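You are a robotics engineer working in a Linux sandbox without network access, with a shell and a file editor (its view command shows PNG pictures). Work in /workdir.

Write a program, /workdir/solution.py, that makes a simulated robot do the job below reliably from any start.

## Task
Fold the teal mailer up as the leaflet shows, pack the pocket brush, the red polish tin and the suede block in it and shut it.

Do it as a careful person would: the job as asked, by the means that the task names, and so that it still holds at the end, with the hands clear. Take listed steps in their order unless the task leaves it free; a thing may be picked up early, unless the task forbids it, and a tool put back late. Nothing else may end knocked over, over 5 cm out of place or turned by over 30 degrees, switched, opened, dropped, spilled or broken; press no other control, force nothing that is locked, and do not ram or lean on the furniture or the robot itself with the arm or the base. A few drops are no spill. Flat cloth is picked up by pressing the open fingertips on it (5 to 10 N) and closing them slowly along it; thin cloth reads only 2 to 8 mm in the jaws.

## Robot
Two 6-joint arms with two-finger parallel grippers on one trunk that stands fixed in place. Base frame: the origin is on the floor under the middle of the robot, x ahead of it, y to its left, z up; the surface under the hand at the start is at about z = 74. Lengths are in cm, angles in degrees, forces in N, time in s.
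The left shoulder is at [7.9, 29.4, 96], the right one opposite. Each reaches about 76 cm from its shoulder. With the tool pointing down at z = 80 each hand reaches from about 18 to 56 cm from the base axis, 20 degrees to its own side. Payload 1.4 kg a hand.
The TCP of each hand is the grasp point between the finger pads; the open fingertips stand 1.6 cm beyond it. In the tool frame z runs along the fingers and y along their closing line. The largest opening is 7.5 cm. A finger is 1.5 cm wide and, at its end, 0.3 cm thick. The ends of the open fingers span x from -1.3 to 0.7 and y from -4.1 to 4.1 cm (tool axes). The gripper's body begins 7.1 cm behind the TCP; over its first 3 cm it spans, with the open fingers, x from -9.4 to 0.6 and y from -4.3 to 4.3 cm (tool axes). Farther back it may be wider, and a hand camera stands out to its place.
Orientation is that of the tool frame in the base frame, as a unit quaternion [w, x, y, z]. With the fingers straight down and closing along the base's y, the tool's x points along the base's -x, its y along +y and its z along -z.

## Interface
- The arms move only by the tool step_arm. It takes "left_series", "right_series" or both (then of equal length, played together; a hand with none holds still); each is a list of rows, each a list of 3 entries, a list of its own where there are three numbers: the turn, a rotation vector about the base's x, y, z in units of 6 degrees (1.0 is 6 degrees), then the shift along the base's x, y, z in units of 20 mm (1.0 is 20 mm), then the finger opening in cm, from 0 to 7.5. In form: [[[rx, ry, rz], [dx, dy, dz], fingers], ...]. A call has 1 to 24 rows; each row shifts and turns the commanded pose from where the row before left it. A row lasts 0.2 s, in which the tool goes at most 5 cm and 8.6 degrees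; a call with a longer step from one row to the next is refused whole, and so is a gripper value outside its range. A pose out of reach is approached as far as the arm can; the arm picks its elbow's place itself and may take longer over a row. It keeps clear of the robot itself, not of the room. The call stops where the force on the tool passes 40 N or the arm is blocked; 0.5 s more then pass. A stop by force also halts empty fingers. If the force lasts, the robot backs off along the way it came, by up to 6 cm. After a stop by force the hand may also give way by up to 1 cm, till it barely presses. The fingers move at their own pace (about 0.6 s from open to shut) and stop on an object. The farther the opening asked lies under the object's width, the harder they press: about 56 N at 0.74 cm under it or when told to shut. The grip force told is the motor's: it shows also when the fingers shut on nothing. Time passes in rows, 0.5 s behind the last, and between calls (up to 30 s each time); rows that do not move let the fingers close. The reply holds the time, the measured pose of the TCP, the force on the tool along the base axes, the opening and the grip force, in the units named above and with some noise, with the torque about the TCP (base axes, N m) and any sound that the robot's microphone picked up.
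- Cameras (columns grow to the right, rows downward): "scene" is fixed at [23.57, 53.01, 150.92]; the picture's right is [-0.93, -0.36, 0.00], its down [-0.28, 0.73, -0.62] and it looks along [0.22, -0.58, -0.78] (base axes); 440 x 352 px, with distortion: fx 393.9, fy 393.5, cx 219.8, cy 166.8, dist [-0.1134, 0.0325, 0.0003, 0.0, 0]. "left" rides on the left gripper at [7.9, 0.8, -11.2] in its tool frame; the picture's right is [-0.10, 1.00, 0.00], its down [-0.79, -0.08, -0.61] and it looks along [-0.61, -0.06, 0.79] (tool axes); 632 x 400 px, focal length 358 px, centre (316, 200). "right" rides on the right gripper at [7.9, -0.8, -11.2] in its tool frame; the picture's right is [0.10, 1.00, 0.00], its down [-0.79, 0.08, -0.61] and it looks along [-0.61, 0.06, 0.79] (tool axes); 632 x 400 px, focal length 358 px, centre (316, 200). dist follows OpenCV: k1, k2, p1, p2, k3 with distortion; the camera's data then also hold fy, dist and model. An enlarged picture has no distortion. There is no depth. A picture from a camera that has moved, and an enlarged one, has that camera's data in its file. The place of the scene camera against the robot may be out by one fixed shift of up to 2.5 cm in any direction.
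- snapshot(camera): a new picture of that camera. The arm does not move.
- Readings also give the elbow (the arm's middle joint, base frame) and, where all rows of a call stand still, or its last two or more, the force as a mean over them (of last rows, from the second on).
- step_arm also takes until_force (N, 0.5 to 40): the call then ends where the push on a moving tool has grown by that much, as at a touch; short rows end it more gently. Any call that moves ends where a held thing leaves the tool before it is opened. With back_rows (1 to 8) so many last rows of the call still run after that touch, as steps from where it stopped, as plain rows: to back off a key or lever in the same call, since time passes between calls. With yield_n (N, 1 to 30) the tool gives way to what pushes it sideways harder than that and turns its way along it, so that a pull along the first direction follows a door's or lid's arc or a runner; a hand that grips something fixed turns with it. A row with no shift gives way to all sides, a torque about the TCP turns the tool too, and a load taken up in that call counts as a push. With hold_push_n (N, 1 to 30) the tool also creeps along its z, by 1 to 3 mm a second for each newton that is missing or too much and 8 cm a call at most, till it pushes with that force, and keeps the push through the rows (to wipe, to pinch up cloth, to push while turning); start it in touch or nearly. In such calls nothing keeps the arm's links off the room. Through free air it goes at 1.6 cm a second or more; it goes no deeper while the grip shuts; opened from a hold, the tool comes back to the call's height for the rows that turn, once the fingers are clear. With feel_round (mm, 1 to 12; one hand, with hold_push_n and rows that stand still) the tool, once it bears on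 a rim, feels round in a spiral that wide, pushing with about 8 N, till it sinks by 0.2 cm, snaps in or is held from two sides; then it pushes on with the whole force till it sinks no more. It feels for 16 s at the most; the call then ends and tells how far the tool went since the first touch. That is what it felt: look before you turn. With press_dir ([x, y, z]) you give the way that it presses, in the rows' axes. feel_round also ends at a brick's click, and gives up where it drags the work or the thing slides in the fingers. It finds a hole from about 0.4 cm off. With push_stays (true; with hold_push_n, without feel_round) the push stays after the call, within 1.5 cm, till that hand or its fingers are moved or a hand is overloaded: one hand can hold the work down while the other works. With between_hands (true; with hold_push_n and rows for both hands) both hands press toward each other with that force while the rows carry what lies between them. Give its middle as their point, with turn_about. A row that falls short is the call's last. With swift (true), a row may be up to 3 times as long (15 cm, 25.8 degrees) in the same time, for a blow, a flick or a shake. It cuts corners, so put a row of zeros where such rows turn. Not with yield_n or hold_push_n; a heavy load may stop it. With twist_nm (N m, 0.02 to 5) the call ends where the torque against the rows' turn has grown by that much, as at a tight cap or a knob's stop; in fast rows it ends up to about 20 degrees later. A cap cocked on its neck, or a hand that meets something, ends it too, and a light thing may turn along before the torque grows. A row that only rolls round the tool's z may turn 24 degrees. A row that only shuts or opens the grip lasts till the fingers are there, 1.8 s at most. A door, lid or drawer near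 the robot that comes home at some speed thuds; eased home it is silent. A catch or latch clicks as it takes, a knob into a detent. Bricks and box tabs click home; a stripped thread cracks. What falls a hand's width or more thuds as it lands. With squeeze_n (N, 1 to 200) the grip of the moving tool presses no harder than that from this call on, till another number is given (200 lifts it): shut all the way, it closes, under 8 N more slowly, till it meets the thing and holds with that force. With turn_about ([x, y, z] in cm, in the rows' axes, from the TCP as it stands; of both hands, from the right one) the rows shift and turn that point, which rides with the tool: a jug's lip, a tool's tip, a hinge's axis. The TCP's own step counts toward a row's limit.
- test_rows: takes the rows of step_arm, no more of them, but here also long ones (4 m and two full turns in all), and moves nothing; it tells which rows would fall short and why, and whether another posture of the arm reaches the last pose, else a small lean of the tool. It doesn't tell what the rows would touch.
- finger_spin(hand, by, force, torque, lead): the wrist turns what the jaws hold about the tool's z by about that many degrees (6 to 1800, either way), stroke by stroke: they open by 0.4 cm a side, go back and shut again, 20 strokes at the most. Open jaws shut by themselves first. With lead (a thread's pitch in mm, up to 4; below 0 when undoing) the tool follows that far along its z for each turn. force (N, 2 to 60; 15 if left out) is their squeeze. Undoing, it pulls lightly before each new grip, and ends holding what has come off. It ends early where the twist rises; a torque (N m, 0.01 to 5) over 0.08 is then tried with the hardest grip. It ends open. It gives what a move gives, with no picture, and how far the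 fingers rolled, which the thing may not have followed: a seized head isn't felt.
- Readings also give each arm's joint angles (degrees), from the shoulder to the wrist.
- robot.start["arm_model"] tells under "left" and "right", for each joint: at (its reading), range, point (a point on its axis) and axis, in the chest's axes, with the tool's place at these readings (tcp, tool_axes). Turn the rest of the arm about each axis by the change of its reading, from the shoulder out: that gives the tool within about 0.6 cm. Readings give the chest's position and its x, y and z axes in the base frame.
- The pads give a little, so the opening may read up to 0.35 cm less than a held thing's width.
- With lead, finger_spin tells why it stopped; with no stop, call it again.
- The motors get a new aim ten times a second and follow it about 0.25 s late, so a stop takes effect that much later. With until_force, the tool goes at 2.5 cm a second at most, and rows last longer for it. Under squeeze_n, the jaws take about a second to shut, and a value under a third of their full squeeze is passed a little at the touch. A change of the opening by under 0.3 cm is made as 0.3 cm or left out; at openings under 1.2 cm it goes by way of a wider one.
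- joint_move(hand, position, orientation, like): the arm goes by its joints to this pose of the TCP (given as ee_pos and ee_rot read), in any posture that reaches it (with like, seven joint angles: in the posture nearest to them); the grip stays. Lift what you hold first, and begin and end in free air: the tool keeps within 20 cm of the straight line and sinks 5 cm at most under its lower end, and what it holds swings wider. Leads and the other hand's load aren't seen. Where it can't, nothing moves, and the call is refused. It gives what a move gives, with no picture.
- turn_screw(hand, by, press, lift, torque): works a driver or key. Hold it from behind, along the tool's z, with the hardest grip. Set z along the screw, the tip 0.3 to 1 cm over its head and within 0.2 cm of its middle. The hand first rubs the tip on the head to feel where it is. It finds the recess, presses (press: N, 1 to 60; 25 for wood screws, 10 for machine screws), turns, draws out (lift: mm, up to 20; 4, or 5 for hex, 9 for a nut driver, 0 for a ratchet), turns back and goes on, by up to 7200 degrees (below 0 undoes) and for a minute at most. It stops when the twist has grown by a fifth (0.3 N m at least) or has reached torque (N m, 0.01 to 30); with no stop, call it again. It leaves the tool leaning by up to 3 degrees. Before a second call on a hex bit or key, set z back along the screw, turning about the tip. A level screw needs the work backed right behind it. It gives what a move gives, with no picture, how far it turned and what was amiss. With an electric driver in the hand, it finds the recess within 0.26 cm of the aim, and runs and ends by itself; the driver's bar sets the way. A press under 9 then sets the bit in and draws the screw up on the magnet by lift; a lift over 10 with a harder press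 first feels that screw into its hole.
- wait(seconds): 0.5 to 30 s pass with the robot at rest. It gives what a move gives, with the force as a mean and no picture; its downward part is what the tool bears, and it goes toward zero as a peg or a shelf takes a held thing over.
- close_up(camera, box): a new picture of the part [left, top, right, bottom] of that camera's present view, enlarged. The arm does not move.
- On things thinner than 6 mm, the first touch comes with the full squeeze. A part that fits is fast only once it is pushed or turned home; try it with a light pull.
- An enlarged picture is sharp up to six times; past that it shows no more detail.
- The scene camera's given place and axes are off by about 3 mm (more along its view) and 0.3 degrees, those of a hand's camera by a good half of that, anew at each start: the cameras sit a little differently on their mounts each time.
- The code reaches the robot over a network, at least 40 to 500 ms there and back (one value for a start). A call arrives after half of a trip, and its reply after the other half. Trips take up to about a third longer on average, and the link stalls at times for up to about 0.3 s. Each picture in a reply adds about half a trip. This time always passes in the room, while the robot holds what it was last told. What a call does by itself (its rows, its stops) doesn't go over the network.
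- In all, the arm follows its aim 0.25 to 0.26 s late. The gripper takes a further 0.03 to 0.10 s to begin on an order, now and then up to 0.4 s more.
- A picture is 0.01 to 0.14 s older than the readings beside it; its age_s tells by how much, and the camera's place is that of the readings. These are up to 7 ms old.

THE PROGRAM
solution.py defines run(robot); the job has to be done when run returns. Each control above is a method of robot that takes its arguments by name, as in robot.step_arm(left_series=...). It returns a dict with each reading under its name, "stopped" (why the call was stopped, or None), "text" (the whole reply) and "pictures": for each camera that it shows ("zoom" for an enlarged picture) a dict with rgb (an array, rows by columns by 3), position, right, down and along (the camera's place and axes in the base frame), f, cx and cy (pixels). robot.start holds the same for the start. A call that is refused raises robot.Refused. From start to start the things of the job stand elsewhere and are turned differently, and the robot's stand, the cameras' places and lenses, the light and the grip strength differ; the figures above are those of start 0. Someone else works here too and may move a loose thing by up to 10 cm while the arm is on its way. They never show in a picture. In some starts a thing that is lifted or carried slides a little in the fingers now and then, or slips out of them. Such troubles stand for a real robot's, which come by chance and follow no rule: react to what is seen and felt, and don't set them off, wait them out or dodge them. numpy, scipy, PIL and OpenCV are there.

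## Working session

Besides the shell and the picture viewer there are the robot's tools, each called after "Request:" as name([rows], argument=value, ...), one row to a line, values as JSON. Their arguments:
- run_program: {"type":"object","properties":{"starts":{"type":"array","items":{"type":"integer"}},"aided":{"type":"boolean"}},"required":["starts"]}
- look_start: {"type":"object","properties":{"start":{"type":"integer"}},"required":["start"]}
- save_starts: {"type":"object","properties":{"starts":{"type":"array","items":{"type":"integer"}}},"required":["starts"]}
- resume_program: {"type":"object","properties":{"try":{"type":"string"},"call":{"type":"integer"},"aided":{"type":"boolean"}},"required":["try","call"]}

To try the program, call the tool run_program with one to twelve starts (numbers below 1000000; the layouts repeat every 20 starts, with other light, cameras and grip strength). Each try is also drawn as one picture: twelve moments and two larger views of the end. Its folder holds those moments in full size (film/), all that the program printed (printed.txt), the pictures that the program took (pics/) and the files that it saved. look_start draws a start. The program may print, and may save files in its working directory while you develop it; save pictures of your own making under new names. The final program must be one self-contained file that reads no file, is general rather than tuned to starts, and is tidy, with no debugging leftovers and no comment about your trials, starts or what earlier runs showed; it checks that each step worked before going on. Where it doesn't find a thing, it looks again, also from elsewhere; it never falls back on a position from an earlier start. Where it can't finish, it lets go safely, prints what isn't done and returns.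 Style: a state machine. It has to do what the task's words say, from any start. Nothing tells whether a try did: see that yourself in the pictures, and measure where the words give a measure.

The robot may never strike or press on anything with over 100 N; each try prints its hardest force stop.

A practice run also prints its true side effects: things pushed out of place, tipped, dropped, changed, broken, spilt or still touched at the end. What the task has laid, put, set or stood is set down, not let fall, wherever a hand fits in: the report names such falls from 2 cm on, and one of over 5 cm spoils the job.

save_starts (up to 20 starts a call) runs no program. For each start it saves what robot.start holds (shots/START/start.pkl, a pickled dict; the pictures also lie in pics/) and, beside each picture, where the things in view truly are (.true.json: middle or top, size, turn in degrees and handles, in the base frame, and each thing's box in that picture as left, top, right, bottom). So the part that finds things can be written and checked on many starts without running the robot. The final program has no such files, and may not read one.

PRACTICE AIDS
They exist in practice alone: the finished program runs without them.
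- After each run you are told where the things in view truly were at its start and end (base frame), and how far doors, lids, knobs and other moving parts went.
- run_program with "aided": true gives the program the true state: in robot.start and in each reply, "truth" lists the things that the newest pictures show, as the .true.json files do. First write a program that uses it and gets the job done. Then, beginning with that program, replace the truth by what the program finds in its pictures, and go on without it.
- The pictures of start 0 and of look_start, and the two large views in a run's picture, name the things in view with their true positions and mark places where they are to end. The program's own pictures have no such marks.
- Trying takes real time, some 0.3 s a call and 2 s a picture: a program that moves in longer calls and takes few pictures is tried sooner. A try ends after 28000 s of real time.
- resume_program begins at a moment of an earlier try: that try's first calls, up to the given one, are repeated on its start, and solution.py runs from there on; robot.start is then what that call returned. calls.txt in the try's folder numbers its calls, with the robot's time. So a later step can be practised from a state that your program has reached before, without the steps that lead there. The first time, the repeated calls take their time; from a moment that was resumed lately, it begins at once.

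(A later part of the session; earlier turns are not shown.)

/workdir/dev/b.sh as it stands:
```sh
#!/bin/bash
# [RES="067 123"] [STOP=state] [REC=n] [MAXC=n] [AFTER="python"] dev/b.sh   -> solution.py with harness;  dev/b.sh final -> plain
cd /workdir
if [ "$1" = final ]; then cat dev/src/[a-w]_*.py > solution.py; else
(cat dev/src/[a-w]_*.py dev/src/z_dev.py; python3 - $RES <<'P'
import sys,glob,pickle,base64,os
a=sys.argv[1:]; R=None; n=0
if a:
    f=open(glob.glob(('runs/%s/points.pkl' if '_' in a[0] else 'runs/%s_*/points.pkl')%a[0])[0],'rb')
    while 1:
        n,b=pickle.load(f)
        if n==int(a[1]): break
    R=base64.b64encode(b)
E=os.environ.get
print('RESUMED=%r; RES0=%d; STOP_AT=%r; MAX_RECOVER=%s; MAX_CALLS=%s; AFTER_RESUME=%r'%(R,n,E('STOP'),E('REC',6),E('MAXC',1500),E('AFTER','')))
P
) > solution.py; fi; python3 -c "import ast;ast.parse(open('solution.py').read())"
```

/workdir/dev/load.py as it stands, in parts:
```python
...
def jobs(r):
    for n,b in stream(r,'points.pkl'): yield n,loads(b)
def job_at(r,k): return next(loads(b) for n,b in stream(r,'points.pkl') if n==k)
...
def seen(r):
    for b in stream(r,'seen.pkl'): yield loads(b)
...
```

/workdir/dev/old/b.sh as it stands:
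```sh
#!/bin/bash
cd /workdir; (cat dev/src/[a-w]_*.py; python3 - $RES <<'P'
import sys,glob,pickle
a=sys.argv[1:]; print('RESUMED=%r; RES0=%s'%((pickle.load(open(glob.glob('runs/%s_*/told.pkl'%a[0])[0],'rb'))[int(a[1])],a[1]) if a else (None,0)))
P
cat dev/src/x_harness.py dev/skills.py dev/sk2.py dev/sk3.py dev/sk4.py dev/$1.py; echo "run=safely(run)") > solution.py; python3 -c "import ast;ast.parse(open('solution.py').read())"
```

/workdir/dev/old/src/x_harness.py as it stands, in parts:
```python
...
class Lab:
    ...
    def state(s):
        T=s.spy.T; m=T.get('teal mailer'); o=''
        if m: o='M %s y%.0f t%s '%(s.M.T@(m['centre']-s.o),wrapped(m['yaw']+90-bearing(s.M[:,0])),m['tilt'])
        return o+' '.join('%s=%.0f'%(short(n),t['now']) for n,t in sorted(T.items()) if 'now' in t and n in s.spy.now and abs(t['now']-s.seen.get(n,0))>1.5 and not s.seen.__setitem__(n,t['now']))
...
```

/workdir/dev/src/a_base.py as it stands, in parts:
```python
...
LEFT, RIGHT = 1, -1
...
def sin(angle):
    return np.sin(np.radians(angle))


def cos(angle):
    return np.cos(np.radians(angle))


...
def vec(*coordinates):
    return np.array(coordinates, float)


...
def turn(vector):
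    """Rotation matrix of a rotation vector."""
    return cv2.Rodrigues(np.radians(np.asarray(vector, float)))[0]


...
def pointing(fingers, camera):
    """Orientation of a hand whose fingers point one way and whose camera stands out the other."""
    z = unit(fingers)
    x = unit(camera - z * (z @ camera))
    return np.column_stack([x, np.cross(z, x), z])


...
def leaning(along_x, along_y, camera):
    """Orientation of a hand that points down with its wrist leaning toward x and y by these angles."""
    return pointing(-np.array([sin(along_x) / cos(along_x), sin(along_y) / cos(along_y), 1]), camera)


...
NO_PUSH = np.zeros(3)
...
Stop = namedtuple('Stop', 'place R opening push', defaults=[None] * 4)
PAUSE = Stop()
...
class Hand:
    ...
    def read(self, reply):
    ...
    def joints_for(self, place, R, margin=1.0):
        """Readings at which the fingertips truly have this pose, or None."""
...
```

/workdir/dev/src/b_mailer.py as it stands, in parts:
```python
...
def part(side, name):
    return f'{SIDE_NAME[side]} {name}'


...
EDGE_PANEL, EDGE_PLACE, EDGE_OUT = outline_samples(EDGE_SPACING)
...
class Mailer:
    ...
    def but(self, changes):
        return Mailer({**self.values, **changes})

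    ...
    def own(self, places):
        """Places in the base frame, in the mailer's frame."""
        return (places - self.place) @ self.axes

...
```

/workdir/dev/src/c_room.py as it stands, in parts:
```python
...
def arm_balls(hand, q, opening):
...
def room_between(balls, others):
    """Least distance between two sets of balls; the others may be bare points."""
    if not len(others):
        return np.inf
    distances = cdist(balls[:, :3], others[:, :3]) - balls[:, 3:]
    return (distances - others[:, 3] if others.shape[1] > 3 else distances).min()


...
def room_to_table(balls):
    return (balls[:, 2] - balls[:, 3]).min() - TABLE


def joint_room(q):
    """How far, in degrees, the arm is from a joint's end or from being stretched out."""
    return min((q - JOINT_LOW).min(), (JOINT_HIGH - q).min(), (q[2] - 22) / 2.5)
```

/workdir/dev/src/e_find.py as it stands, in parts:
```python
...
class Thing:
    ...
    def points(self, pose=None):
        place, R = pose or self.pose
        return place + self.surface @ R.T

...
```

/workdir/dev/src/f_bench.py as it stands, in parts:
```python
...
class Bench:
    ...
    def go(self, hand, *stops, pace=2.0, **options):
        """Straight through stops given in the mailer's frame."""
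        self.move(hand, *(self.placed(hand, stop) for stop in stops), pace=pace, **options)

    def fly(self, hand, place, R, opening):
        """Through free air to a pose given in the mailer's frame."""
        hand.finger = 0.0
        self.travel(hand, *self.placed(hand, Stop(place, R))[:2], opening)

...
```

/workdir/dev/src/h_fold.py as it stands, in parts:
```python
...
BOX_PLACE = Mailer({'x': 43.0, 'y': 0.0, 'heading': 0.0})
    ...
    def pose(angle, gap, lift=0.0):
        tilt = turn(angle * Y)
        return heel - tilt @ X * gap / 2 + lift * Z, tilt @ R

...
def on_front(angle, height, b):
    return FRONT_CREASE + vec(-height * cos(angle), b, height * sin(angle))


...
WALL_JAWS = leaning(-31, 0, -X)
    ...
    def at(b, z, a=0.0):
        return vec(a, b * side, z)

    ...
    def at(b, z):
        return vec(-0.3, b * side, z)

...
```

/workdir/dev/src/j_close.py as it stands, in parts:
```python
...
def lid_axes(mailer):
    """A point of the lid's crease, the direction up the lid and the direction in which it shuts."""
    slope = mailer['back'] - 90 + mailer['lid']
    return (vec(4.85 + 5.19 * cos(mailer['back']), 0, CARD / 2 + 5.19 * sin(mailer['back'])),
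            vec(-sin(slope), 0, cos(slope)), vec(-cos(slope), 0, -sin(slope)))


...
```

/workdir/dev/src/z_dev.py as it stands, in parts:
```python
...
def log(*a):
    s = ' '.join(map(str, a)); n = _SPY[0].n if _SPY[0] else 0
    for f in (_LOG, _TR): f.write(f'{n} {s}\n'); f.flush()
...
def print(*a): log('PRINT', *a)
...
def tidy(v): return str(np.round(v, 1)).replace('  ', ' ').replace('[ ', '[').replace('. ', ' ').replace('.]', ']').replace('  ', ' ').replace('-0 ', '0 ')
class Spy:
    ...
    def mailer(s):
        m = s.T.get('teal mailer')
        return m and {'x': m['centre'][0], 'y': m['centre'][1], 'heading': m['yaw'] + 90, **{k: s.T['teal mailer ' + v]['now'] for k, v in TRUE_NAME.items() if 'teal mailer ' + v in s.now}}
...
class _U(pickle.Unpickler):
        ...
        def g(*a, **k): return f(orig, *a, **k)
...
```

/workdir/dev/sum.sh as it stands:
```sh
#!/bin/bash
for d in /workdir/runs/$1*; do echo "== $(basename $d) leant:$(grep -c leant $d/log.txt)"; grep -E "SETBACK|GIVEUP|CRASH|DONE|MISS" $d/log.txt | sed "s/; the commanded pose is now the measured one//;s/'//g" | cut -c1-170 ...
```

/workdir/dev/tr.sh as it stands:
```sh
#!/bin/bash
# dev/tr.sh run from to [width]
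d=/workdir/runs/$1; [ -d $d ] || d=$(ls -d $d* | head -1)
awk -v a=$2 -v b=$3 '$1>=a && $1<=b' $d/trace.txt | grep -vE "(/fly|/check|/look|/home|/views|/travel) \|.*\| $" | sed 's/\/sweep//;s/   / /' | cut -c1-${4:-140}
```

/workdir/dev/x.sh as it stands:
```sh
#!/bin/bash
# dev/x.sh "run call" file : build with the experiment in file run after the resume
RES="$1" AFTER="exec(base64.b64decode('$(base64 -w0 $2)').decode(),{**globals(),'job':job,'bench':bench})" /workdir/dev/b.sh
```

```bash
cd /workdir; dev/sum.sh 092 6
```

```text
== 092_start35 leant:0
69 SETBACK the suede block is not in sight [advance, clear_way, locate]
91 SETBACK the suede block is not in sight [advance, clear_way, locate]
113 SETBACK the suede block is not in sight [advance, clear_way, locate]
135 SETBACK the suede block is not in sight [advance, clear_way, locate]
157 SETBACK the suede block is not in sight [advance, clear_way, locate]
229 SETBACK the fingers missed the red polish tin [advance, clear_way, put_aside, pick_up]
== 092_start37 leant:0
562 DONE t=1205 {X: 43, Y: 0, H: 0, LO: 90, LT: 90, LI: 90, LFE: 89, LBE: 89, LW: 95, RO: 90, RT: 90, RI: 89, RFE: 89, RW: 96}
== 092_start38 leant:0
405 GIVEUP could not lock the right wall
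== 092_start39 leant:0
534 DONE t=1084 {X: 42, Y: -1, H: -4, LO: 90, LT: 92, LI: 87, LFE: 89, LW: 89, RO: 90, RT: 95, RI: 85, RFE: 89, RBE: 89, RW: 98}
== 092_start42 leant:0
580 SETBACK the left hand does not reach [52. -1. 82.] [advance, shut, shut_lid, go, move, line, joints_near]
590 SETBACK the left hand does not reach [61. -3. 87.] [advance, shut, shut_lid, go, move, line, joints_near]
597 GIVEUP could not shut the lid
== 092_start43 leant:6
374 GIVEUP could not lock the right wall
== 092_start46 leant:0
209 SETBACK stopped in row 12 (left hand): the held thing left the tool [advance, raise_walls, raise_front, go, move, play, halt]
225 SETBACK stopped in row 20 (left hand): the held thing left the tool [advance, raise_walls, raise_front, go, move, play, halt]
575 DONE t=1075 {X: 42, Y: 0, H: -2, LO: 90, LT: 92, LI: 88, LFE: 89, LBE: 89, LW: 89, RO: 90, RT: 91, RI: 88, RFE: 89, RW: 94}
== 092_start47 leant:0
562 DONE t=1073 {X: 44, Y: 0, H: -3, LO: 90, LT: 90, LI: 90, LFE: 89, LW: 89, RO: 90, RT: 97, RI: 82, RFE: 89, RBE: 89, RW: 98}
== 092_start48 leant:0
55 SETBACK the fingers missed the red polish tin [advance, clear_way, put_aside, pick_up]
538 DONE t=1045 {X: 44, Y: 0, H: 0, LO: 90, LT: 94, LI: 86, LFE: 89, LBE: 89, LW: 90, RO: 90, RT: 94, RI: 85, RFE: 89, RW: 97}
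== 092_start50 leant:0
91 SETBACK the suede block is not in sight [advance, clear_way, locate]
561 DONE t=1015 {X: 43, Y: 0, H: -2, LO: 90, LT: 95, LI: 84, LFE: 89, LW: 90, RO: 90, RT: 96, RI: 83, RFE: 89, RBE: 89, RW: 98}
== 092_start51 leant:0
553 DONE t=1112 {X: 45, Y: -1, H: 3, LO: 90, LT: 92, LI: 87, LFE: 89, LBE: 89, LW: 91, RO: 90, RT: 87, RI: 92, RFE: 89, RW: 98}
== 092_start52 leant:2
368 GIVEUP could not lock the left wall
```

```bash
cd /workdir; grep -E "STATE lock|leant" runs/092_start43/log.txt | cut -c1-170 | head -12; n=$(grep -m1 "STATE lock" runs/092_start43/log.txt | cut -d' ' -f1); dev/tr.sh 092_start43 $((n-2)) $((n+42)) 150 | grep -v STATE
```

```text
272 STATE lock_side_walls t=525 
274 NOTE {'the left forearm leant on something, up to 7 N': ''}
276 STATE lock_side_walls t=538 
278 NOTE {'the left forearm leant on something, up to 7 N': ''}
280 STATE lock_side_walls t=551 
282 NOTE {'the left forearm leant on something, up to 6 N': ''}
284 STATE lock_side_walls t=564 
286 NOTE {'the left forearm leant on something, up to 6 N': ''}
288 STATE lock_side_walls t=577 
309 NOTE {'the left forearm leant on something, up to 6 N': ''}
313 STATE lock_side_walls t=630 
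319 NOTE {'the left forearm leant on something, up to 4 N': ''}
270 push_ear:8 |r e[0.1 0.1 -0.1] F[-1 -2 4] g0.0 | RFE=85
272  saw fold_ears:9/check [43.9 -0.2 362 ] d[0.2 0.3 0 ] RFE=81(84) m61/0.95 0.3s
274 NOTE {'the left forearm leant on something, up to 7 N': ''}
274 right_back_wall:4 |r e[0.3 0 -0.1] F[0 0 1] g0.0 | M[43.5 -0.6 0.1 1 0 ] B=86
276  saw lock_side_walls:13/check [43.7 -0.3 360.8] d[0.2 0.3 -0.2] B=86(86) m50/0.88 0.1s
278 NOTE {'the left forearm leant on something, up to 7 N': ''}
278 right_back_wall:4 |r e[-0.1 -0.1 -0.4] F[0 -1 1] g0.0 | 
280  saw lock_side_walls:13/check [43.6 -0.3 360.4] d[0.1 0.3 0.4] B=86(86) m52/0.90 0.1s
282 NOTE {'the left forearm leant on something, up to 6 N': ''}
282 right_back_wall:4 |r e[0 -0.1 -0.6] F[0 -1 1] g0.0 | 
284  saw lock_side_walls:13/check [43.6 -0.4 360.1] d[0.2 0.2 0.1] B=86(86) m50/0.85 0.1s
286 NOTE {'the left forearm leant on something, up to 6 N': ''}
286 right_back_wall:4 |r e[-0.1 -0.2 -0.5] F[0 -1 1] g0.0 | M[43.3 -0.7 0.1 -1 0 ]
288  saw lock_side_walls:13/check [43.5 -0.4 359.8] d[0.2 0.3 0.8] B=86(86) m42/0.83 0.3s
290 roll_wall:13 |r e[0.1 -0.3 0.1] F[1 4 -2] g0.0 | 
291 roll_wall:14 |l e[0.1 -0.1 0.1] F[-1 1 4] g0.1 | M[43.4 -0.4 0.7 1 4 ] F=85 LO=2
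292 roll_wall:15 |r e[-0.1 -0.4 -0.4] F[1 2 -0] g0.0 | RO=3
293 roll_wall:16 |l e[-0.1 0 0.1] F[0 0 -13] g0.1 | M[43.4 -0.2 0.1 1 0 ] F=90 B=84 RO=6 RT=4 RI=3
294 tilt_front:1 |l e[-0.2 0 0.1] F[-1 1 -10] g0.1 | F=77
295 roll_wall:19 |r e[-0.1 0.5 0.6] F[1 3 -0] g0.0 | RO=21 RT=11 RI=10
296 roll_wall:30 |r e[0 0.1 0.2] F[1 3 -1] g0.0 | RO=38 RT=6 RI=5
297 roll_wall:30 |r e[-0.1 -0.1 0 ] F[0 3 -1] g0.0 | RO=67 RT=2 RI=1
298 roll_wall:30 |r e[0 -0.6 -0.9] F[1 4 -0] g0.0 | M[43.6 0 0.1 2 0 ] RO=81 RFE=87 RBE=88 RW=-2
299 tilt_front:1 |l e[0 0.1 0.1] F[-1 1 -9] g0.1 | F=90 RO=83 RFE=89
300 roll_wall:39 |r e[0.1 -0.3 -0.2] F[-1 0 2] g7.5 | RO=75 RT=5 RI=4 RBE=86
301 roll_wall:42 |r e[-0.4 -0.7 -0.8] F[0 0 -3] g7.5 | RO=89 RT=70 RI=90 RBE=89
302 roll_wall:46 |r e[-0.3 -0.1 -0.6] F[-1 -1 3] g6.0 | RT=66
303 lock_wall:6 |r e[0.1 0.3 -0.2] F[-1 -1 2] g2.2 | RT=64 RI=104
304 lock_wall:10 |r e[0 0.2 -0.2] F[-1 0 1] g0.6 | RI=114
305 lock_wall:13 |r e[-0.2 0.1 -0.4] F[-1 -1 -9] g0.6 | 
306 lock_wall:14 |r e[-0.1 0.1 -0.3] F[-1 -1 -5] g0.6 | 
307 lock_wall:15 |r e[0.1 -0.2 -0.2] F[-2 0 4] g2.5 | RO=51 RT=36 RI=66 RBE=86
308 lock_wall:19 |r e[0.1 -0.2 -0.1] F[1 0 -2] g0.0 | RO=48 RT=41 RI=76 RFE=87
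309 NOTE {'the left forearm leant on something, up to 6 N': ''}
309 lock_wall:20 |r e[0 -0.2 -0.4] F[-2 0 5] g0.0 | RT=36 RI=66
310 lock_side_walls:22/check |r e[0.1 -0.3 -0.1] F[-2 -1 5] g7.5 | B=79
313  saw lock_side_walls:22/check [43.8 0.1 362.1] d[0.2 0.2 0.1] RO=50 RT=21 RI=81 m100/0.91 0.6s
```

```bash
cd /workdir && cat > /tmp/t3.py <<'E'
exec(open('/workdir/dev/load.py').read())
j=job_at('092_start43',288); b=j.bench
for h in b.hands.values(): h.errors[:]=0
M=BOX_PLACE.but({'back':92,'front':90,**{part(s,w+' ear'):88 for s in (1,-1) for w in ('front','back')}})
P=M.points(EDGE_PANEL,EDGE_PLACE); P=np.vstack([P,M.points()]); lid=P[P[:,2]>80]
h=b.hands[1]; w=b.hands[-1]
for lean,b0 in ((28,4.6),(34,4.1),(38,3.6),(42,3.1),(46,2.5)):
    o=[]
    for ang,ht in ((91,1.1),(78,1.1),(55,1.2),(55,9)):
        pl,R=on_front(ang,ht,b0),turn((ang-90)*Y)@leaning(0,lean,Y)
        q=h.joints_for(M.at(pl),R)
        if q is None: o.append('none'); continue
        B=arm_balls(h,q,0)
        ws=[arm_balls(w,w.joints_for(M.at(vec(-0.3,-bb,z)),WALL_JAWS),g) for bb,z,g in ((8.05,6.2,7.5),(7.1,1.4,2.6),(8.05,4,7.5))]
        o.append('lid %.1f arm %.1f tab %.1f jr %.0f'%(room_between(B,lid),min(room_between(B,x) for x in ws),room_to_table(B[:14]),joint_room(q)))
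    print(lean,b0,' | '.join(o))
E
python3 /tmp/t3.py; grep -c "leant" runs/08[29]*/log.txt runs/092*/log.txt | grep -v ":0"; n=$(grep -m1 "STATE lock" runs/092_start52/log.txt | cut -d' ' -f1); dev/tr.sh 092_start52 $((n-2)) $((n+28)) 130 | grep -v STATE | grep -E "B=|leant|T="
```

```text
28 4.6 lid 0.2 arm 2.4 tab 6.7 jr 35 | lid 5.1 arm 2.5 tab 6.5 jr 40 | lid 10.9 arm 5.3 tab 5.2 jr 33 | lid 14.2 arm 6.4 tab 11.6 jr 27
34 4.1 lid 0.5 arm 3.1 tab 5.2 jr 36 | lid 5.1 arm 3.7 tab 5.0 jr 42 | lid 10.8 arm 5.9 tab 3.9 jr 30 | lid 14.2 arm 7.0 tab 10.3 jr 24
38 3.6 lid 0.8 arm 3.3 tab 4.1 jr 37 | lid 5.2 arm 4.0 tab 4.0 jr 42 | lid 10.8 arm 6.1 tab 3.0 jr 29 | lid 14.2 arm 7.2 tab 9.4 jr 22
42 3.1 lid 1.1 arm 3.5 tab 3.0 jr 38 | lid 5.3 arm 4.2 tab 2.9 jr 43 | lid 10.6 arm 6.3 tab 2.1 jr 29 | lid 14.2 arm 7.5 tab 8.5 jr 21
46 2.5 lid 1.4 arm 3.6 tab 1.9 jr 38 | lid 5.3 arm 4.3 tab 1.8 jr 43 | lid 10.4 arm 6.4 tab 1.2 jr 29 | lid 14.2 arm 7.2 tab 7.6 jr 20
runs/082_start12/log.txt:23
runs/092_start43/log.txt:6
runs/092_start52/log.txt:2
269 right_back_wall:4 |l e[-0.1 -0.1 -0.2] F[0 1 2] g0.0 | B=92
271  saw lock_side_walls:13/check [43.7 0.1 -1.5] d[0.4 -0.7 -0.5] B=92(92) LBE=94(88) m61/1.00 0.1s
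275 roll_wall:15 |l e[-0.1 0.2 -0.3] F[0 -2 -0] g0.0 | M[43.2 0.4 0.6 -2 4 ] LO=4 LT=2
276 roll_wall:16 |r e[-0.1 0 0.1] F[0 0 -14] g0.1 | M[43.3 0.3 0.1 -2 0 ] F=90 LO=7 LT=4 LI=3
278 roll_wall:19 |l e[-0.1 -0.7 0.6] F[0 -1 1] g0.0 | LO=21 LT=11 LI=10
279 roll_wall:30 |l e[0 -0.4 0.3] F[0 -1 -0] g0.0 | LO=39 LT=6 LI=5
280 roll_wall:30 |l e[0 -0.1 0 ] F[1 -2 -1] g0.0 | LO=68 LT=2 LI=0
281 roll_wall:30 |l e[0.2 0.9 -1 ] F[0 -5 -1] g0.0 | LO=80 LT=-10 LI=-13 LFE=86
283 NOTE {'the right forearm leant on something, up to 6 N': ''}
283 roll_wall:39 |l e[0.3 1.4 -0.1] F[1 -3 -3] g7.5 | LO=59 LT=10 LI=10
284 NOTE {'the right forearm leant on something, up to 7 N': ''}
284 roll_wall:42 |l e[-0.6 0.4 -0.7] F[2 0 -5] g7.5 | M[43.5 -0.1 0.1 -3 0 ] LO=90 LT=64 LI=95
285 roll_wall:46 |l e[-0.3 -0.1 -0.5] F[1 0 -1] g6.3 | LT=61
286 lock_wall:6 |l e[0.1 -0.6 -0.1] F[0 1 1] g2.5 | B=81 LT=59 LI=108
287 lock_wall:10 |l e[0.1 -0.5 0 ] F[0 1 -0] g0.6 | LT=63 LI=117
290 lock_wall:15 |l e[0.1 -0.1 -0.1] F[-1 0 2] g2.5 | LO=51 LT=34 LI=68
291 lock_wall:19 |l e[0 -0.2 -0.1] F[2 0 -4] g0.0 | LO=49 LT=38 LI=79
292 lock_wall:20 |l e[-0.1 -0.1 -0.2] F[-1 0 3] g0.0 | LT=34 LI=68
```

```bash
cd /workdir && grep -E "STATE lock" runs/092_start38/log.txt | tr '\n' ';' | cut -c1-500; echo; n=$(grep "STATE lock" runs/092_start38/log.txt | sed -n 3p | cut -d' ' -f1); dev/tr.sh 092_start38 $((n-8)) $((n+52)) 150 | grep -v STATE
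```

```text
255 STATE lock_side_walls t=482 ;259 STATE lock_side_walls t=496 ;284 STATE lock_side_walls t=548 ;310 STATE lock_side_walls t=607 ;329 STATE lock_side_walls t=648 ;348 STATE lock_side_walls t=690 ;367 STATE lock_side_walls t=731 ;386 STATE lock_side_walls t=772 ;405 STATE lock_side_walls t=813 ;

276 lock_wall:13 |l e[-0.2 0 -0.4] F[-1 0 -10] g0.6 | LT=80 LI=100
277 lock_wall:14 |l e[-0.2 0 -0.3] F[-1 0 -6] g0.6 | LT=86 LI=95
278 lock_wall:15 |l e[0 -0.2 -0.1] F[-2 1 4] g2.5 | 
279 NOTE {'heard': 'click'}
279 lock_wall:19 |l e[-0.2 0 -0.3] F[1 0 -2] g0.0 | LT=88 LI=91
280 lock_wall:20 |l e[-0.1 0 -0.2] F[-2 0 4] g0.0 | LT=94 LI=85
284  saw lock_side_walls:22/check [43.5 -0.2 -1.9] d[0.6 -0.1 0.1] LI=90(85) RFE=84(69) m91/0.88 0.0s
285 slip_off:3 |r e[0 -0.4 0 ] F[-1 0 3] g3.2 | RO=1
288 grip_wall:8 |l e[-0.2 -0.1 -0.3] F[3 0 -4] g0.6 | M[42.6 -0.6 0.1 -2 0 ]
289 hold_wall:4 |l e[-0.3 -0.1 -0.6] F[2 0 -13] g0.6 | 
291  saw hold_wall:5/look [43.1 -0.3 -1.8] d[0.5 0.3 0.2] LT=90(95) RFE=84(68) m79/1.00 0.0s
293 roll_wall:13 |r e[-0.1 -0.2 0 ] F[0 3 -1] g0.0 | 
294 roll_wall:14 |l e[-0.4 0.2 -0.4] F[2 -1 -3] g0.6 | M[42.3 -0.4 1 -2 3 ]
295 roll_wall:15 |r e[-0.2 -0.3 -0.2] F[1 2 -0] g0.0 | 
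296 roll_wall:16 |l e[-0.6 0.1 -0.6] F[1 0 -13] g0.6 | M[42.5 -0.1 0.1 -2 0 ] RO=7 RT=4 RI=4
297 roll_wall:19 |r e[-0.1 0.3 0.5] F[1 4 -0] g0.0 | F=88 RO=13 RT=18 RI=14
298 roll_wall:30 |r e[0 -0.3 -0.2] F[1 4 -1] g0.0 | F=84 RO=25 RI=12 RFE=71
299 roll_wall:30 |r e[0 0 0.1] F[0 3 -1] g0.0 | RT=76
300 roll_wall:30 |r e[-0.2 0.2 0.1] F[0 2 -1] g0.0 | RO=8 RT=42 RI=-0 RFE=73
301 roll_wall:39 |r e[-0.1 -0.2 0.1] F[1 0 -1] g7.5 | F=86
302 roll_wall:42 |r e[-1.1 -1.2 -1 ] F[1 0 -3] g7.5 | LT=96 RO=3 RT=34
303 roll_wall:46 |r e[-0.1 0 -0.4] F[0 0 0] g6.0 | RO=7
304 lock_wall:6 |r e[-0.1 -0.2 0 ] F[0 0 1] g1.8 | 
305 lock_wall:10 |r e[0.1 0.1 0.1] F[-1 -1 2] g0.1 | RFE=88
306 lock_wall:15 |r e[0 -0.1 0 ] F[-1 0 2] g7.5 | M[42.6 -0.3 0.1 -1 0 ] RFE=86
310  saw lock_side_walls:22/check [43.1 -0.1 -1.1] d[0.5 0.2 -0.1] LT=90(96) LI=90(84) RO=11 RT=-3 RI=34 RBE=89(85) m126/0.94 0.5s
312 roll_wall:13 |r e[-0.1 -0.2 0 ] F[1 3 -2] g0.0 | 
313 roll_wall:14 |l e[-0.4 0.2 -0.4] F[2 -1 -2] g0.6 | M[42.3 -0.3 1.2 -2 3 ]
314 roll_wall:15 |r e[-0.1 -0.3 -0.1] F[1 2 -1] g0.0 | 
315 roll_wall:16 |l e[-0.7 0.1 -0.8] F[0 0 -11] g0.6 | M[42.4 -0.2 0.1 -2 0 ]
316 roll_wall:19 |r e[-0.2 0.5 0.8] F[0 2 -0] g0.0 | RO=12 RT=44
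317 roll_wall:30 |r e[-0.1 0.1 0.4] F[0 2 -2] g0.0 | RO=20 RT=58 RI=3
318 roll_wall:30 |r e[0 0.1 0.3] F[1 3 -2] g0.0 | RO=23 RT=86 RI=8
319 roll_wall:30 |r e[0 -0.2 0.1] F[1 4 -3] g0.0 | RO=8 RT=45 RI=-0
320 roll_wall:39 |r e[-0.1 -0.2 -0.1] F[0 0 1] g7.5 | 
321 roll_wall:42 |r e[-1.1 -1.1 -1 ] F[1 0 -2] g7.5 | RO=3 RT=38
322 roll_wall:46 |r e[-0.4 -0.5 -0.5] F[-2 0 4] g5.1 | RO=7
323 lock_wall:6 |r e[-0.1 -0.2 -0.1] F[0 0 1] g1.4 | 
324 lock_wall:10 |r e[0 0 -0] F[-2 -1 4] g0.2 | RFE=90
325 lock_wall:15 |r e[-0.1 -0.3 0 ] F[-1 0 3] g7.5 | RFE=86
329  saw lock_side_walls:22/check [42.9 0 -1.4] d[0.5 0.2 0.6] LT=90(96) LI=90(85) RO=10 RT=-2 RI=37 RBE=90(85) m127/0.95 0.8s
331 roll_wall:13 |r e[-0.2 -0.2 0 ] F[0 3 -1] g0.0 | 
332 roll_wall:14 |l e[-0.4 0 -0.4] F[3 -1 -3] g0.6 | M[42.3 -0.5 1.4 -2 3 ]
333 roll_wall:15 |r e[-0.1 -0.2 -0.1] F[0 2 -0] g0.0 | 
334 roll_wall:16 |l e[-0.8 0.1 -1 ] F[0 1 -11] g0.6 | M[42.2 -0.2 0.1 -2 0 ]
335 roll_wall:19 |r e[-0.2 0.6 0.7] F[0 2 -0] g0.0 | RO=12 RT=46
336 roll_wall:30 |r e[-0.1 0.2 0.5] F[1 2 -2] g0.0 | RO=20 RT=62 RI=3
```

```bash
cd /workdir && for s in 35 37 38 39 42 43 46 47 48 50 51 52; do echo "== $s: $(grep -E "[LR]FE=" runs/092_start$s/trace.txt | grep -v saw | grep -v push_ear | sed -E 's/^([0-9]+) +([a-z_]+:[0-9]+)[^ ]* .* ([LR]FE=-?[0-9]+).*/\1 \2 \3/' | head -9| tr '\n' ';' | cut -c1-330)"; done; echo; dev/tr.sh 092_start38 222 255 140 | grep -vE "STATE|push_ear:6"
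```

```text
== 35: 402 roll_wall:30 LFE=89;411 lock_wall:15 LFE=87;419 straddle_wall:9 LFE=90;444 roll_wall:30 RFE=88;447 roll_wall:42 RFE=90;
== 37: 299 roll_wall:30 RFE=89;315 slip_off:3 LFE=83;328 roll_wall:30 LFE=85;329 roll_wall:30 LFE=88;332 roll_wall:42 LFE=90;
== 38: 230 hold_front:18 RFE=71;257 right_back_wall:4 RFE=69;270 tilt_front:1 LFE=89;298 roll_wall:30 RFE=71;300 roll_wall:30 RFE=73;305 lock_wall:10 RFE=88;306 lock_wall:15 RFE=86;324 lock_wall:10 RFE=90;325 lock_wall:15 RFE=86;
== 39: 292 slip_off:3 LFE=82;305 roll_wall:30 RFE=90;306 roll_wall:30 LFE=88;307 roll_wall:30 LFE=89;
== 42: 285 roll_wall:42 RFE=90;313 roll_wall:30 LFE=89;
== 43: 298 roll_wall:30 RFE=87;299 tilt_front:1 RFE=89;308 lock_wall:19 RFE=87;315 straddle_wall:9 RFE=89;319 lock_wall:15 RFE=88;327 straddle_wall:9 RFE=89;331 lock_wall:15 RFE=88;339 straddle_wall:9 RFE=89;343 lock_wall:15 RFE=88;
== 46: 333 roll_wall:30 RFE=89;364 roll_wall:30 LFE=88;367 roll_wall:42 LFE=90;
== 47: 321 roll_wall:30 RFE=88;324 roll_wall:42 RFE=90;
== 48: 286 roll_wall:30 LFE=89;317 roll_wall:30 RFE=88;320 roll_wall:42 RFE=90;326 lock_wall:15 RFE=86;334 straddle_wall:9 RFE=90;
== 50: 322 roll_wall:30 LFE=89;353 roll_wall:30 RFE=88;356 roll_wall:42 RFE=90;
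== 51: 311 roll_wall:30 RFE=90;341 roll_wall:30 LFE=88;344 roll_wall:42 LFE=90;
== 52: 281 roll_wall:30 LFE=86;282 tilt_front:1 LFE=89;370 slip_off:3 LFE=85;

223  saw fold_ears:9/check [43.3 0 0.3] d[0.5 0.3 0.3] F=83(89) RFE=90(86) m80/1.00 0.2s
224 slip_off:3 |l e[0.1 -0.1 0.2] F[0 0 -1] g3.2 | M[42.8 -0.1 0.1 -1 0 ] F=49 LBE=-36
227  saw hold_front:13/look [43.3 0 -0.8] d[0.5 0.1 0.2] F=50 m97/0.98 0.1s
229 hold_front:17 |r e[-0.1 -0.5 -0.3] F[3 2 -5] g3.6 | 
230 hold_front:18 |r e[0.3 -0.2 0.1] F[2 1 -3] g0.1 | M[42.9 0.1 0.1 -1 0 ] F=54 RFE=71
231 hold_front:20 |r e[0.3 -0.1 0.2] F[0 0 -3] g0.1 | F=89
232 hold_front:25 |r e[0.2 -0.3 0.1] F[0 1 -13] g0.1 | 
234  saw hold_front:26/look [43.5 0 -1.4] d[0.6 -0.2 -0.4] RFE=86(71) m61/1.00 0.0s
236 push_ear:5 |l e[-0.1 0 -0.5] F[0 1 1] g0.0 | B=85 LBE=-12
240 push_ear:8 |l e[-0.1 0.1 -0.5] F[0 1 1] g0.0 | LBE=54
242 push_ear:5 |l e[-0.1 0.1 -0.3] F[1 -1 -1] g0.0 | 
245 push_ear:8 |l e[0.1 -0.1 0 ] F[-4 3 4] g0.0 | LBE=88
247  saw fold_ears:9/check [43.4 0 -1.2] d[0.5 -0.2 -0.2] LBE=92(88) RFE=85(71) m52/0.97 0.2s
249 push_ear:5 |l e[0 0 -0.3] F[-1 2 2] g0.0 | 
253 push_ear:8 |l e[-0.2 0 -0.2] F[-1 2 5] g0.0 | LFE=87
255  saw fold_ears:9/check [43.4 0 -1.3] d[0.5 -0.2 -0.3] LFE=92(87) RFE=85(71) m50/0.96 0.2s
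```

```bash
cd /workdir && cat > /tmp/t4.py <<'E'
exec(open('/workdir/dev/load.py').read())
for s in (35,37,38,39,42,43,46,47,48,50,51,52):
    r='092_start%d'%s
    recs={rec[1]:rec for rec in seen(r)}
    for n,j in jobs(r):
        b=j.bench
        if j.state.__name__=='lock_side_walls' and not b.locked and n in recs and j.tries['right the back wall']==1 and not j.tries['lock the left wall']+j.tries['lock the right wall']:
            t=recs[n][-1]; h=next(iter(b.holds))
            M=b.mailer.but({k:t[k] for k in ('back','lid','tuck') if k in t})
            P=np.vstack([M.points(EDGE_PANEL,EDGE_PLACE),M.points()]); lid=P[P[:,2]>80]
            B=arm_balls(h,h.q,0); d=cdist(B[:,:3],lid).min(1)-B[:,3]; i=d.argmin()
            print(s,n,h.name,'B %.1f L %.1f'%(M['back'],M['lid']),'lid' in t,'est B %.1f L %.1f'%(b.mailer['back'],b.mailer['lid']),'room %.1f'%d.min(),i,M.own(B[i,:3]).round(1),'err',h.errors[:6].round(1))
E
python3 /tmp/t4.py
```

```text
35 380 right B 83.3 L 1.3 True est B 83.0 L 1.5 room 2.2 36 [ 1.  -5.8 20.3] err [ 0.1  0.5  0.4 -2.2  0.4  1. ]
37 289 left B 89.5 L -1.3 True est B 89.3 L -0.9 room 1.5 36 [ 0.6  5.7 21.3] err [-0.5 -0.6  0.3 -2.3 -2.1  0.4]
38 259 right B 91.4 L -0.6 True est B 91.2 L -0.4 room 0.6 36 [ 0.8 -6.  21.1] err [ 0.2 -0.3  0.5 -2.7  0.2  2.2]
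39 254 left B 85.3 L -0.9 True est B 85.0 L -0.7 room 3.2 36 [ 0.   5.4 21.1] err [-0.5 -0.2  0.2  0.3 -2.  -0.6]
42 272 left B 91.4 L 0.2 True est B 91.2 L 0.6 room 0.6 36 [ 0.5  5.4 21.2] err [-0.2 -0.4  0.8 -1.8 -1.5  5.5]
43 276 left B 85.9 L 20.6 True est B 85.6 L 21.4 room -1.1 36 [-0.1  5.8 20.8] err [-0.2 -0.   1.1 -0.6 -0.6 -0.1]
46 311 left B 83.8 L -0.7 True est B 83.5 L -0.4 room 3.2 36 [ 0.5  5.6 21.1] err [-0.3 -0.4  0.6  0.7  0.1 -4.5]
47 269 right B 84.5 L -0.7 True est B 83.2 L 0.8 room 3.5 36 [-0.1 -5.  20.7] err [-0.5  0.5  0.7  2.2 -0.6  0.2]
48 276 right B 89.6 L -1.3 True est B 89.7 L -1.5 room 1.3 36 [ 0.6 -5.6 20.7] err [ 0.   0.1  1.1 -0.6  0.7  2.9]
50 300 right B 83.3 L -0.8 True est B 82.9 L -0.1 room 3.3 36 [ 0.4 -5.4 20.6] err [-0.   0.3  0.6 -0.3  1.4 -2.6]
51 289 left B 82.5 L -0.8 True est B 82.3 L -0.4 room 4.0 36 [ 0.1  4.9 21.1] err [-0.5 -0.1  0.8  4.7 -0.4 -3.1]
52 271 right B 92.2 L 1.7 True est B 92.2 L 2.3 room 0.5 36 [-0.1 -5.5 21. ] err [-0.  -0.1  0.7 -0.2  0.9 -2.4]
```

View /workdir/runs/092_start43/film.png

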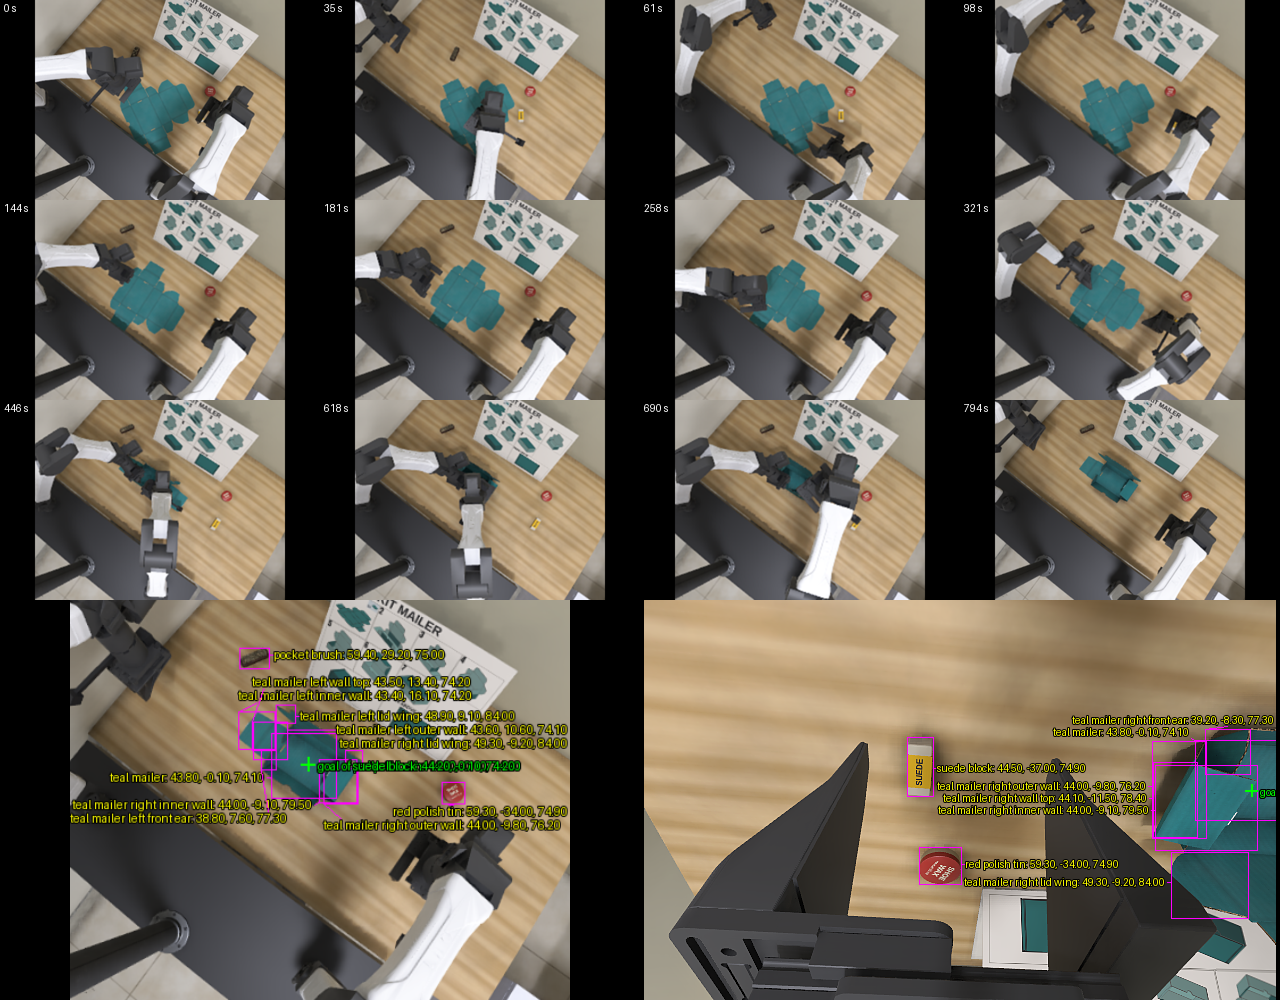

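```bash
cd /workdir && for s in 35 37 38 39 42 46 47 48 50 51; do echo "$s: $(grep -E "saw lock_side_walls:13" runs/092_start$s/log.txt | sed -E 's/.* (B=[0-9()]+).*/\1/' | tr '\n' ' ') maxL: $(grep -E "raise_back|loosen_back" runs/092_start$s/trace.txt | grep -oE " L=-?[0-9]+" | tr -d '\n')"; done; grep -E "loosen_back|raise_back|saw raise_walls|saw loosen" runs/092_start43/trace.txt | grep -v "/fly" | sed 's/\/sweep//;s/   / /' | cut -c1-130;  grep -E "loosen_back:1[13]|raise_back:1[126]|saw raise_walls|saw loosen" runs/092_start42/trace.txt | grep -v "/fly" | sed 's/\/sweep//;s/   / /' | cut -c1-130
```

```text
35: B=83(83) B=85(85) B=85(85) B=85(84)  maxL:  L=9 L=13 L=9 L=3
37: B=89(90)  maxL:  L=3 L=5 L=1
38: B=91(91)  maxL:  L=3 L=5 L=1
39: B=85(85) B=85(85) B=84(84) B=85(85)  maxL:  L=3 L=5 L=1
42: B=91(91)  maxL:  L=3 L=5 L=1
46: B=84(84) B=83(83) B=87(87) B=90(90)  maxL:  L=2 L=4 L=1
47: B=83(84) B=83(84) B=83(84) B=84(85)  maxL:  L=3 L=5 L=1
48: B=90(90)  maxL:  L=2 L=4 L=1
50: B=83(83) B=82(83) B=83(84) B=83(83)  maxL:  L=3 L=6 L=1
51: B=82(82) B=81(82) B=83(83) B=81(81)  maxL:  L=2 L=4 L=1
160  saw loosen_creases:14/check [35 2.9 272.3] d[0.2 0 0.3] F=12(10) m172/1.00 0.1s
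165 loosen_back:8 |l e[0 -0.2 0.4] F[2 1 -2] g0.0 | 
166 loosen_back:9 |l e[0 0.1 0.4] F[3 1 -2] g0.0 | 
167 loosen_back:11 |l e[-0.2 -0.1 0.1] F[3 0 -1] g0.0 | M[34.8 2.9 0.9 -88 10 ] F=19 B=10
168 loosen_back:11 |l e[0 -0.1 0.1] F[2 0 -1] g0.0 | M[34.8 2.6 2 -88 23 ] F=21 B=23
169 loosen_back:11 |l e[-0.4 -0.1 -0.5] F[3 1 -0] g0.0 | M[34.8 1.9 3.2 -88 39 ] F=30 B=39
170 loosen_back:11 |l e[0.2 -0.2 0.2] F[1 0 -1] g0.0 | M[34.8 2.9 0.9 -88 10 ] F=20 B=10
171 loosen_back:12 |l e[-0.1 0 0 ] F[-1 0 1] g0.0 | F=18
179  saw loosen_creases:14/check [35 3 272.2] d[0.2 0 0.2] F=14(14) B=10(10) m166/0.98 0.2s
181 raise_back:10 |r e[0.1 0 -0.1] F[-2 0 -0] g0.0 | F=14 B=12
182 raise_back:16 |r e[0.1 0.1 -0.2] F[-2 0 1] g0.0 | B=37 L=9 T=2
183 raise_back:16 |r e[-0.2 -0.1 0.3] F[-2 1 -1] g0.0 | B=33 L=41
184 raise_back:16 |r e[0 0 0.1] F[-4 1 -2] g0.0 | B=55
185 raise_back:16 |r e[-0.4 -0.1 0.6] F[-4 1 -2] g0.0 | B=96 L=22
186 raise_back:16 |r e[0.1 -0.2 -0.3] F[-3 1 -2] g0.0 | B=112
187 raise_back:16 |r e[0.2 -0.1 -0.3] F[-4 1 -2] g0.0 | B=137 L=18
188 raise_back:17 |r e[0.2 -0.1 -0.3] F[-4 1 -4] g0.0 | 
190 raise_back:21 |r e[0.5 -0.1 -0.5] F[-6 0 -12] g0.0 | B=148 LBE=-10 RBE=-10
191 raise_back:21 |r e[0.4 -0.1 -0.4] F[-7 1 -20] g0.0 | M[34.9 3.3 0.1 -89 0 ] B=154 LBE=-26 RBE=-26
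192 raise_back:21 |r e[0.5 -0.2 -0.7] F[-6 0 -28] g0.0 | B=166 L=12 LBE=-56 RBE=-56
193 raise_back:26 |r e[0.1 0.1 -0.1] F[1 0 2] g0.0 | M[34.7 3.8 0.1 -86 0 ] B=99 L=17 LBE=-38 RBE=-38
197  saw raise_walls:7/check [35 3.9 273.9] d[0.3 0.1 -0.1] B=100(99) L=16(17) LBE=-39 RBE=-37 m178/0.99 0.6s
209  saw raise_walls:15/check [43.7 -0.4 344.5] d[0.4 0 0.5] F=46(47) m165/0.92 0.2s
156  saw loosen_creases:14/check [35.1 3.2 272.9] d[0.1 -0.4 -0.1] F=11(9) m181/1.00 0.1s
163 loosen_back:11 |l e[-0.3 -0.2 -0.1] F[3 -1 -1] g0.0 | M[35 3.6 0.9 -87 9 ] F=18 B=10
164 loosen_back:11 |l e[-0.2 -0.2 -0.2] F[2 0 -1] g0.0 | M[35 3.3 2 -87 23 ] F=20 B=23
165 loosen_back:11 |l e[-0.1 0 0 ] F[2 0 -0] g0.0 | M[35.1 2.1 3.6 -87 46 ] B=46
166 loosen_back:11 |l e[0 -0.1 -0.1] F[3 0 -1] g0.0 | M[35.1 0.4 4.7 -87 70 ] F=18 B=70
175  saw loosen_creases:14/check [35.1 3.2 272.7] d[0.1 -0.5 -0.3] F=11(11) B=28(28) m174/0.95 0.2s
178 raise_back:16 |r e[0 0.1 0 ] F[-2 0 -0] g0.0 | B=42 L=3
179 raise_back:16 |r e[0 -0.1 0.1] F[-3 0 -2] g0.0 | B=53 L=5
180 raise_back:16 |r e[0 -0.1 0.1] F[-4 1 -2] g0.0 | B=68
181 raise_back:16 |r e[0.1 -0.2 -0.1] F[-5 1 -1] g0.0 | B=89 L=1
182 raise_back:16 |r e[0.1 0 -0.2] F[-4 0 -2] g0.0 | B=110
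183 raise_back:16 |r e[0.1 0 -0.2] F[-4 0 -3] g0.0 | B=138
193  saw raise_walls:7/check [34.8 4.9 279.6] d[0.1 -0.3 -0.4] B=96(95) L=1(1) LBE=-36 RBE=-36 m155/0.95 0.6s
205  saw raise_walls:15/check [44.3 -0.6 344.5] d[0.2 -0.4 -0.5] F=44(47) m135/0.97 0.2s
```

```bash
cd /workdir && cat > /tmp/a1.py <<'E'
side=RIGHT; hand=bench.hands[side]
def st(s=''):
    T=_SPY[0].T; g=lambda k:T['teal mailer '+k]['now']; t=_SPY[0].mailer()
    log('   ',s,'B %.1f L %.1f W %.1f'%(g('back wall'),g('lid'),g('right lid wing')), tidy([t['x'],t['y'],t['heading']]), tidy(hand.pose[0]))
behind = vec(7.5, 6.6 * side, 2.7)
bench.fly(hand, behind + 6 * side * Y + 2 * Z, leaning(-12, 58 * side, -X), 0)
bench.go(hand, Stop(behind))
st()
for a,p in ((5.2,1.5),(5.2,3.5)):
    bench.go(hand, Stop(vec(a,6.6*side,2.7), push=-p*X), PAUSE, pace=1); st()
bench.go(hand, Stop(behind-X, push=NO_PUSH), PAUSE, pace=1); st()
bench.go(hand, Stop(behind), PAUSE, pace=1); st()
bench.go(hand, Stop(behind + 7 * side * Y + 2 * Z), pace=1); st()
out=side*Y
for aim in (86,88,90,87):
    crease,up,inward=lid_axes(bench.mailer.but({'back':aim}))
    R=pointing(-out*sin(55)-Z*cos(55),-X) if 0 else pointing(-out*sin(52)-Z*cos(52),Z)
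    spot=crease+5.6*up+10.2*out
    bench.fly(hand, spot+5*out+2*Z, R, 5)
    bench.go(hand, Stop(spot)); st('round')
    bench.go(hand, Stop(opening=1.3), PAUSE, PAUSE, Stop(opening=0.5), PAUSE, PAUSE, PAUSE); st('aim %d gap %.1f'%(aim,hand.gap))
    bench.go(hand, Stop(opening=3), PAUSE, PAUSE, Stop(spot+5*out+2*Z)); st('left')
job.state=None
E
dev/x.sh "092_start51 289" /tmp/a1.py
```

```text
(no output)
```

Request:
resume_program(try="092_start51", call=289, aided=true)

```text
start 51: the program ran to its end; ended at 620 s after 23 calls; force stops 0; side effects: care box front is still touched; picture: runs/093_start51/film.png
truly, at the start (base frame, cm): teal mailer middle [32.3, 2.1, 74.1], turned -106.0 degrees; pocket brush middle [47.3, 23.9, 75.0], turned 109.0 degrees; teal mailer inside top [32.7, 2.0, 74.2], turned -106.0 degrees; red polish tin middle [51.2, -19.6, 74.9], turned 28.0 degrees; suede block middle [47.0, -28.6, 74.9], turned -136.0 degrees; teal mailer left front ear middle [28.1, 13.7, 74.1], turned to -0.0 degrees (shut 90.0, open 0.0); teal mailer front wall middle [25.2, 4.2, 74.1], turned to 0.0 degrees (shut 90.0, open 0.0); teal mailer left outer wall middle [35.3, 12.4, 74.1], turned to -0.0 degrees (shut 90.0, open 0.0); teal mailer left wall top middle [36.1, 15.1, 74.1], turned to -0.0 degrees (shut 90.0, open 0.0); teal mailer left inner wall middle [36.8, 17.8, 74.1], turned to -0.0 degrees (shut 90.0, open 0.0); teal mailer left back ear middle [42.1, 9.7, 74.1], turned to 0.0 degrees (shut 90.0, open 0.0); teal mailer right front ear middle [22.6, -5.4, 74.1], turned to -0.0 degrees (shut 90.0, open 0.0); teal mailer back wall middle [39.5, 0.1, 74.1], turned to -0.0 degrees (shut 90.0, open 0.0); teal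 mailer right outer wall middle [29.4, -8.1, 74.1], turned to -0.0 degrees (shut 90.0, open 0.0); teal mailer right wall top middle [28.6, -10.9, 74.1], turned to -0.0 degrees (shut 90.0, open 0.0); teal mailer right back ear middle [36.6, -9.4, 74.1], turned to 0.0 degrees (shut 90.0, open 0.0)
truly, at the end (base frame, cm): teal mailer middle [45.2, -0.9, 74.1], turned -89.0 degrees; pocket brush middle [47.0, 37.2, 75.0], turned 90.0 degrees; teal mailer inside top [45.6, -0.9, 74.2], turned -89.0 degrees; red polish tin middle [60.7, -31.9, 74.9], turned 107.0 degrees; suede block middle [46.0, -37.9, 74.9], turned -91.0 degrees; teal mailer left front ear middle [42.3, 7.1, 76.5], turned to 84.6 degrees (shut 90.0, open 0.0); teal mailer front wall middle [40.3, -1.0, 76.7], turned to 90.2 degrees (shut 90.0, open 0.0); teal mailer left outer wall middle [45.1, 9.8, 74.1], turned to 0.2 degrees (shut 90.0, open 0.0); teal mailer right lid wing middle [50.4, -10.0, 84.2], turned to 0.1 degrees (shut 90.0, open 0.0); teal mailer left back ear middle [47.9, 7.1, 76.6], turned to 86.4 degrees (shut 90.0, open 0.0); teal mailer left wall top middle [45.0, 12.6, 74.1], turned to -0.1 degrees (shut 90.0, open 0.0); teal mailer back wall middle [50.1, -0.9, 76.7], turned to 88.1 degrees (shut 90.0, open 0.0); teal mailer left inner wall middle [45.0, 15.4, 74.1], turned to 0.1 degrees (shut 90.0, open 0.0); teal mailer left lid wing middle [50.3, 8.3, 84.2], turned to 0.1 degrees (shut 90.0, open 0.0); teal mailer right front ear middle [42.5, -9.0, 76.5], turned to 84.1 degrees (shut 90.0, open 0.0); teal mailer lid middle [50.4, -0.9, 84.0], turned to -0.2 degrees (shut 90.0, open 0.0)
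truly, parts that move: teal mailer left front ear turns from 90 (shut) to 0 (open) degrees: -0 at the start, -0 to 164.2 on the way, 84.6 at the end; teal mailer front wall turns from 90 (shut) to 0 (open) degrees: 0 at the start, 0 to 92.2 on the way, 90.2 at the end; teal mailer left outer wall turns from 90 (shut) to 0 (open) degrees: -0 at the start, -0 to 0.9 on the way, 0.2 at the end; teal mailer left wall top turns from 90 (shut) to 0 (open) degrees: -0 at the start, -0.1 to -0 on the way, -0.1 at the end; teal mailer left inner wall turns from 90 (shut) to 0 (open) degrees: -0 at the start, -0 to 0.1 on the way, 0.1 at the end; teal mailer left back ear turns from 90 (shut) to 0 (open) degrees: 0 at the start, -52.7 to 168.8 on the way, 86.4 at the end; teal mailer right front ear turns from 90 (shut) to 0 (open) degrees: -0 at the start, -0 to 164.4 on the way, 84.1 at the end; teal mailer back wall turns from 90 (shut) to 0 (open) degrees: -0 at the start, -0 to 165.6 on the way, 88.1 at the end
```

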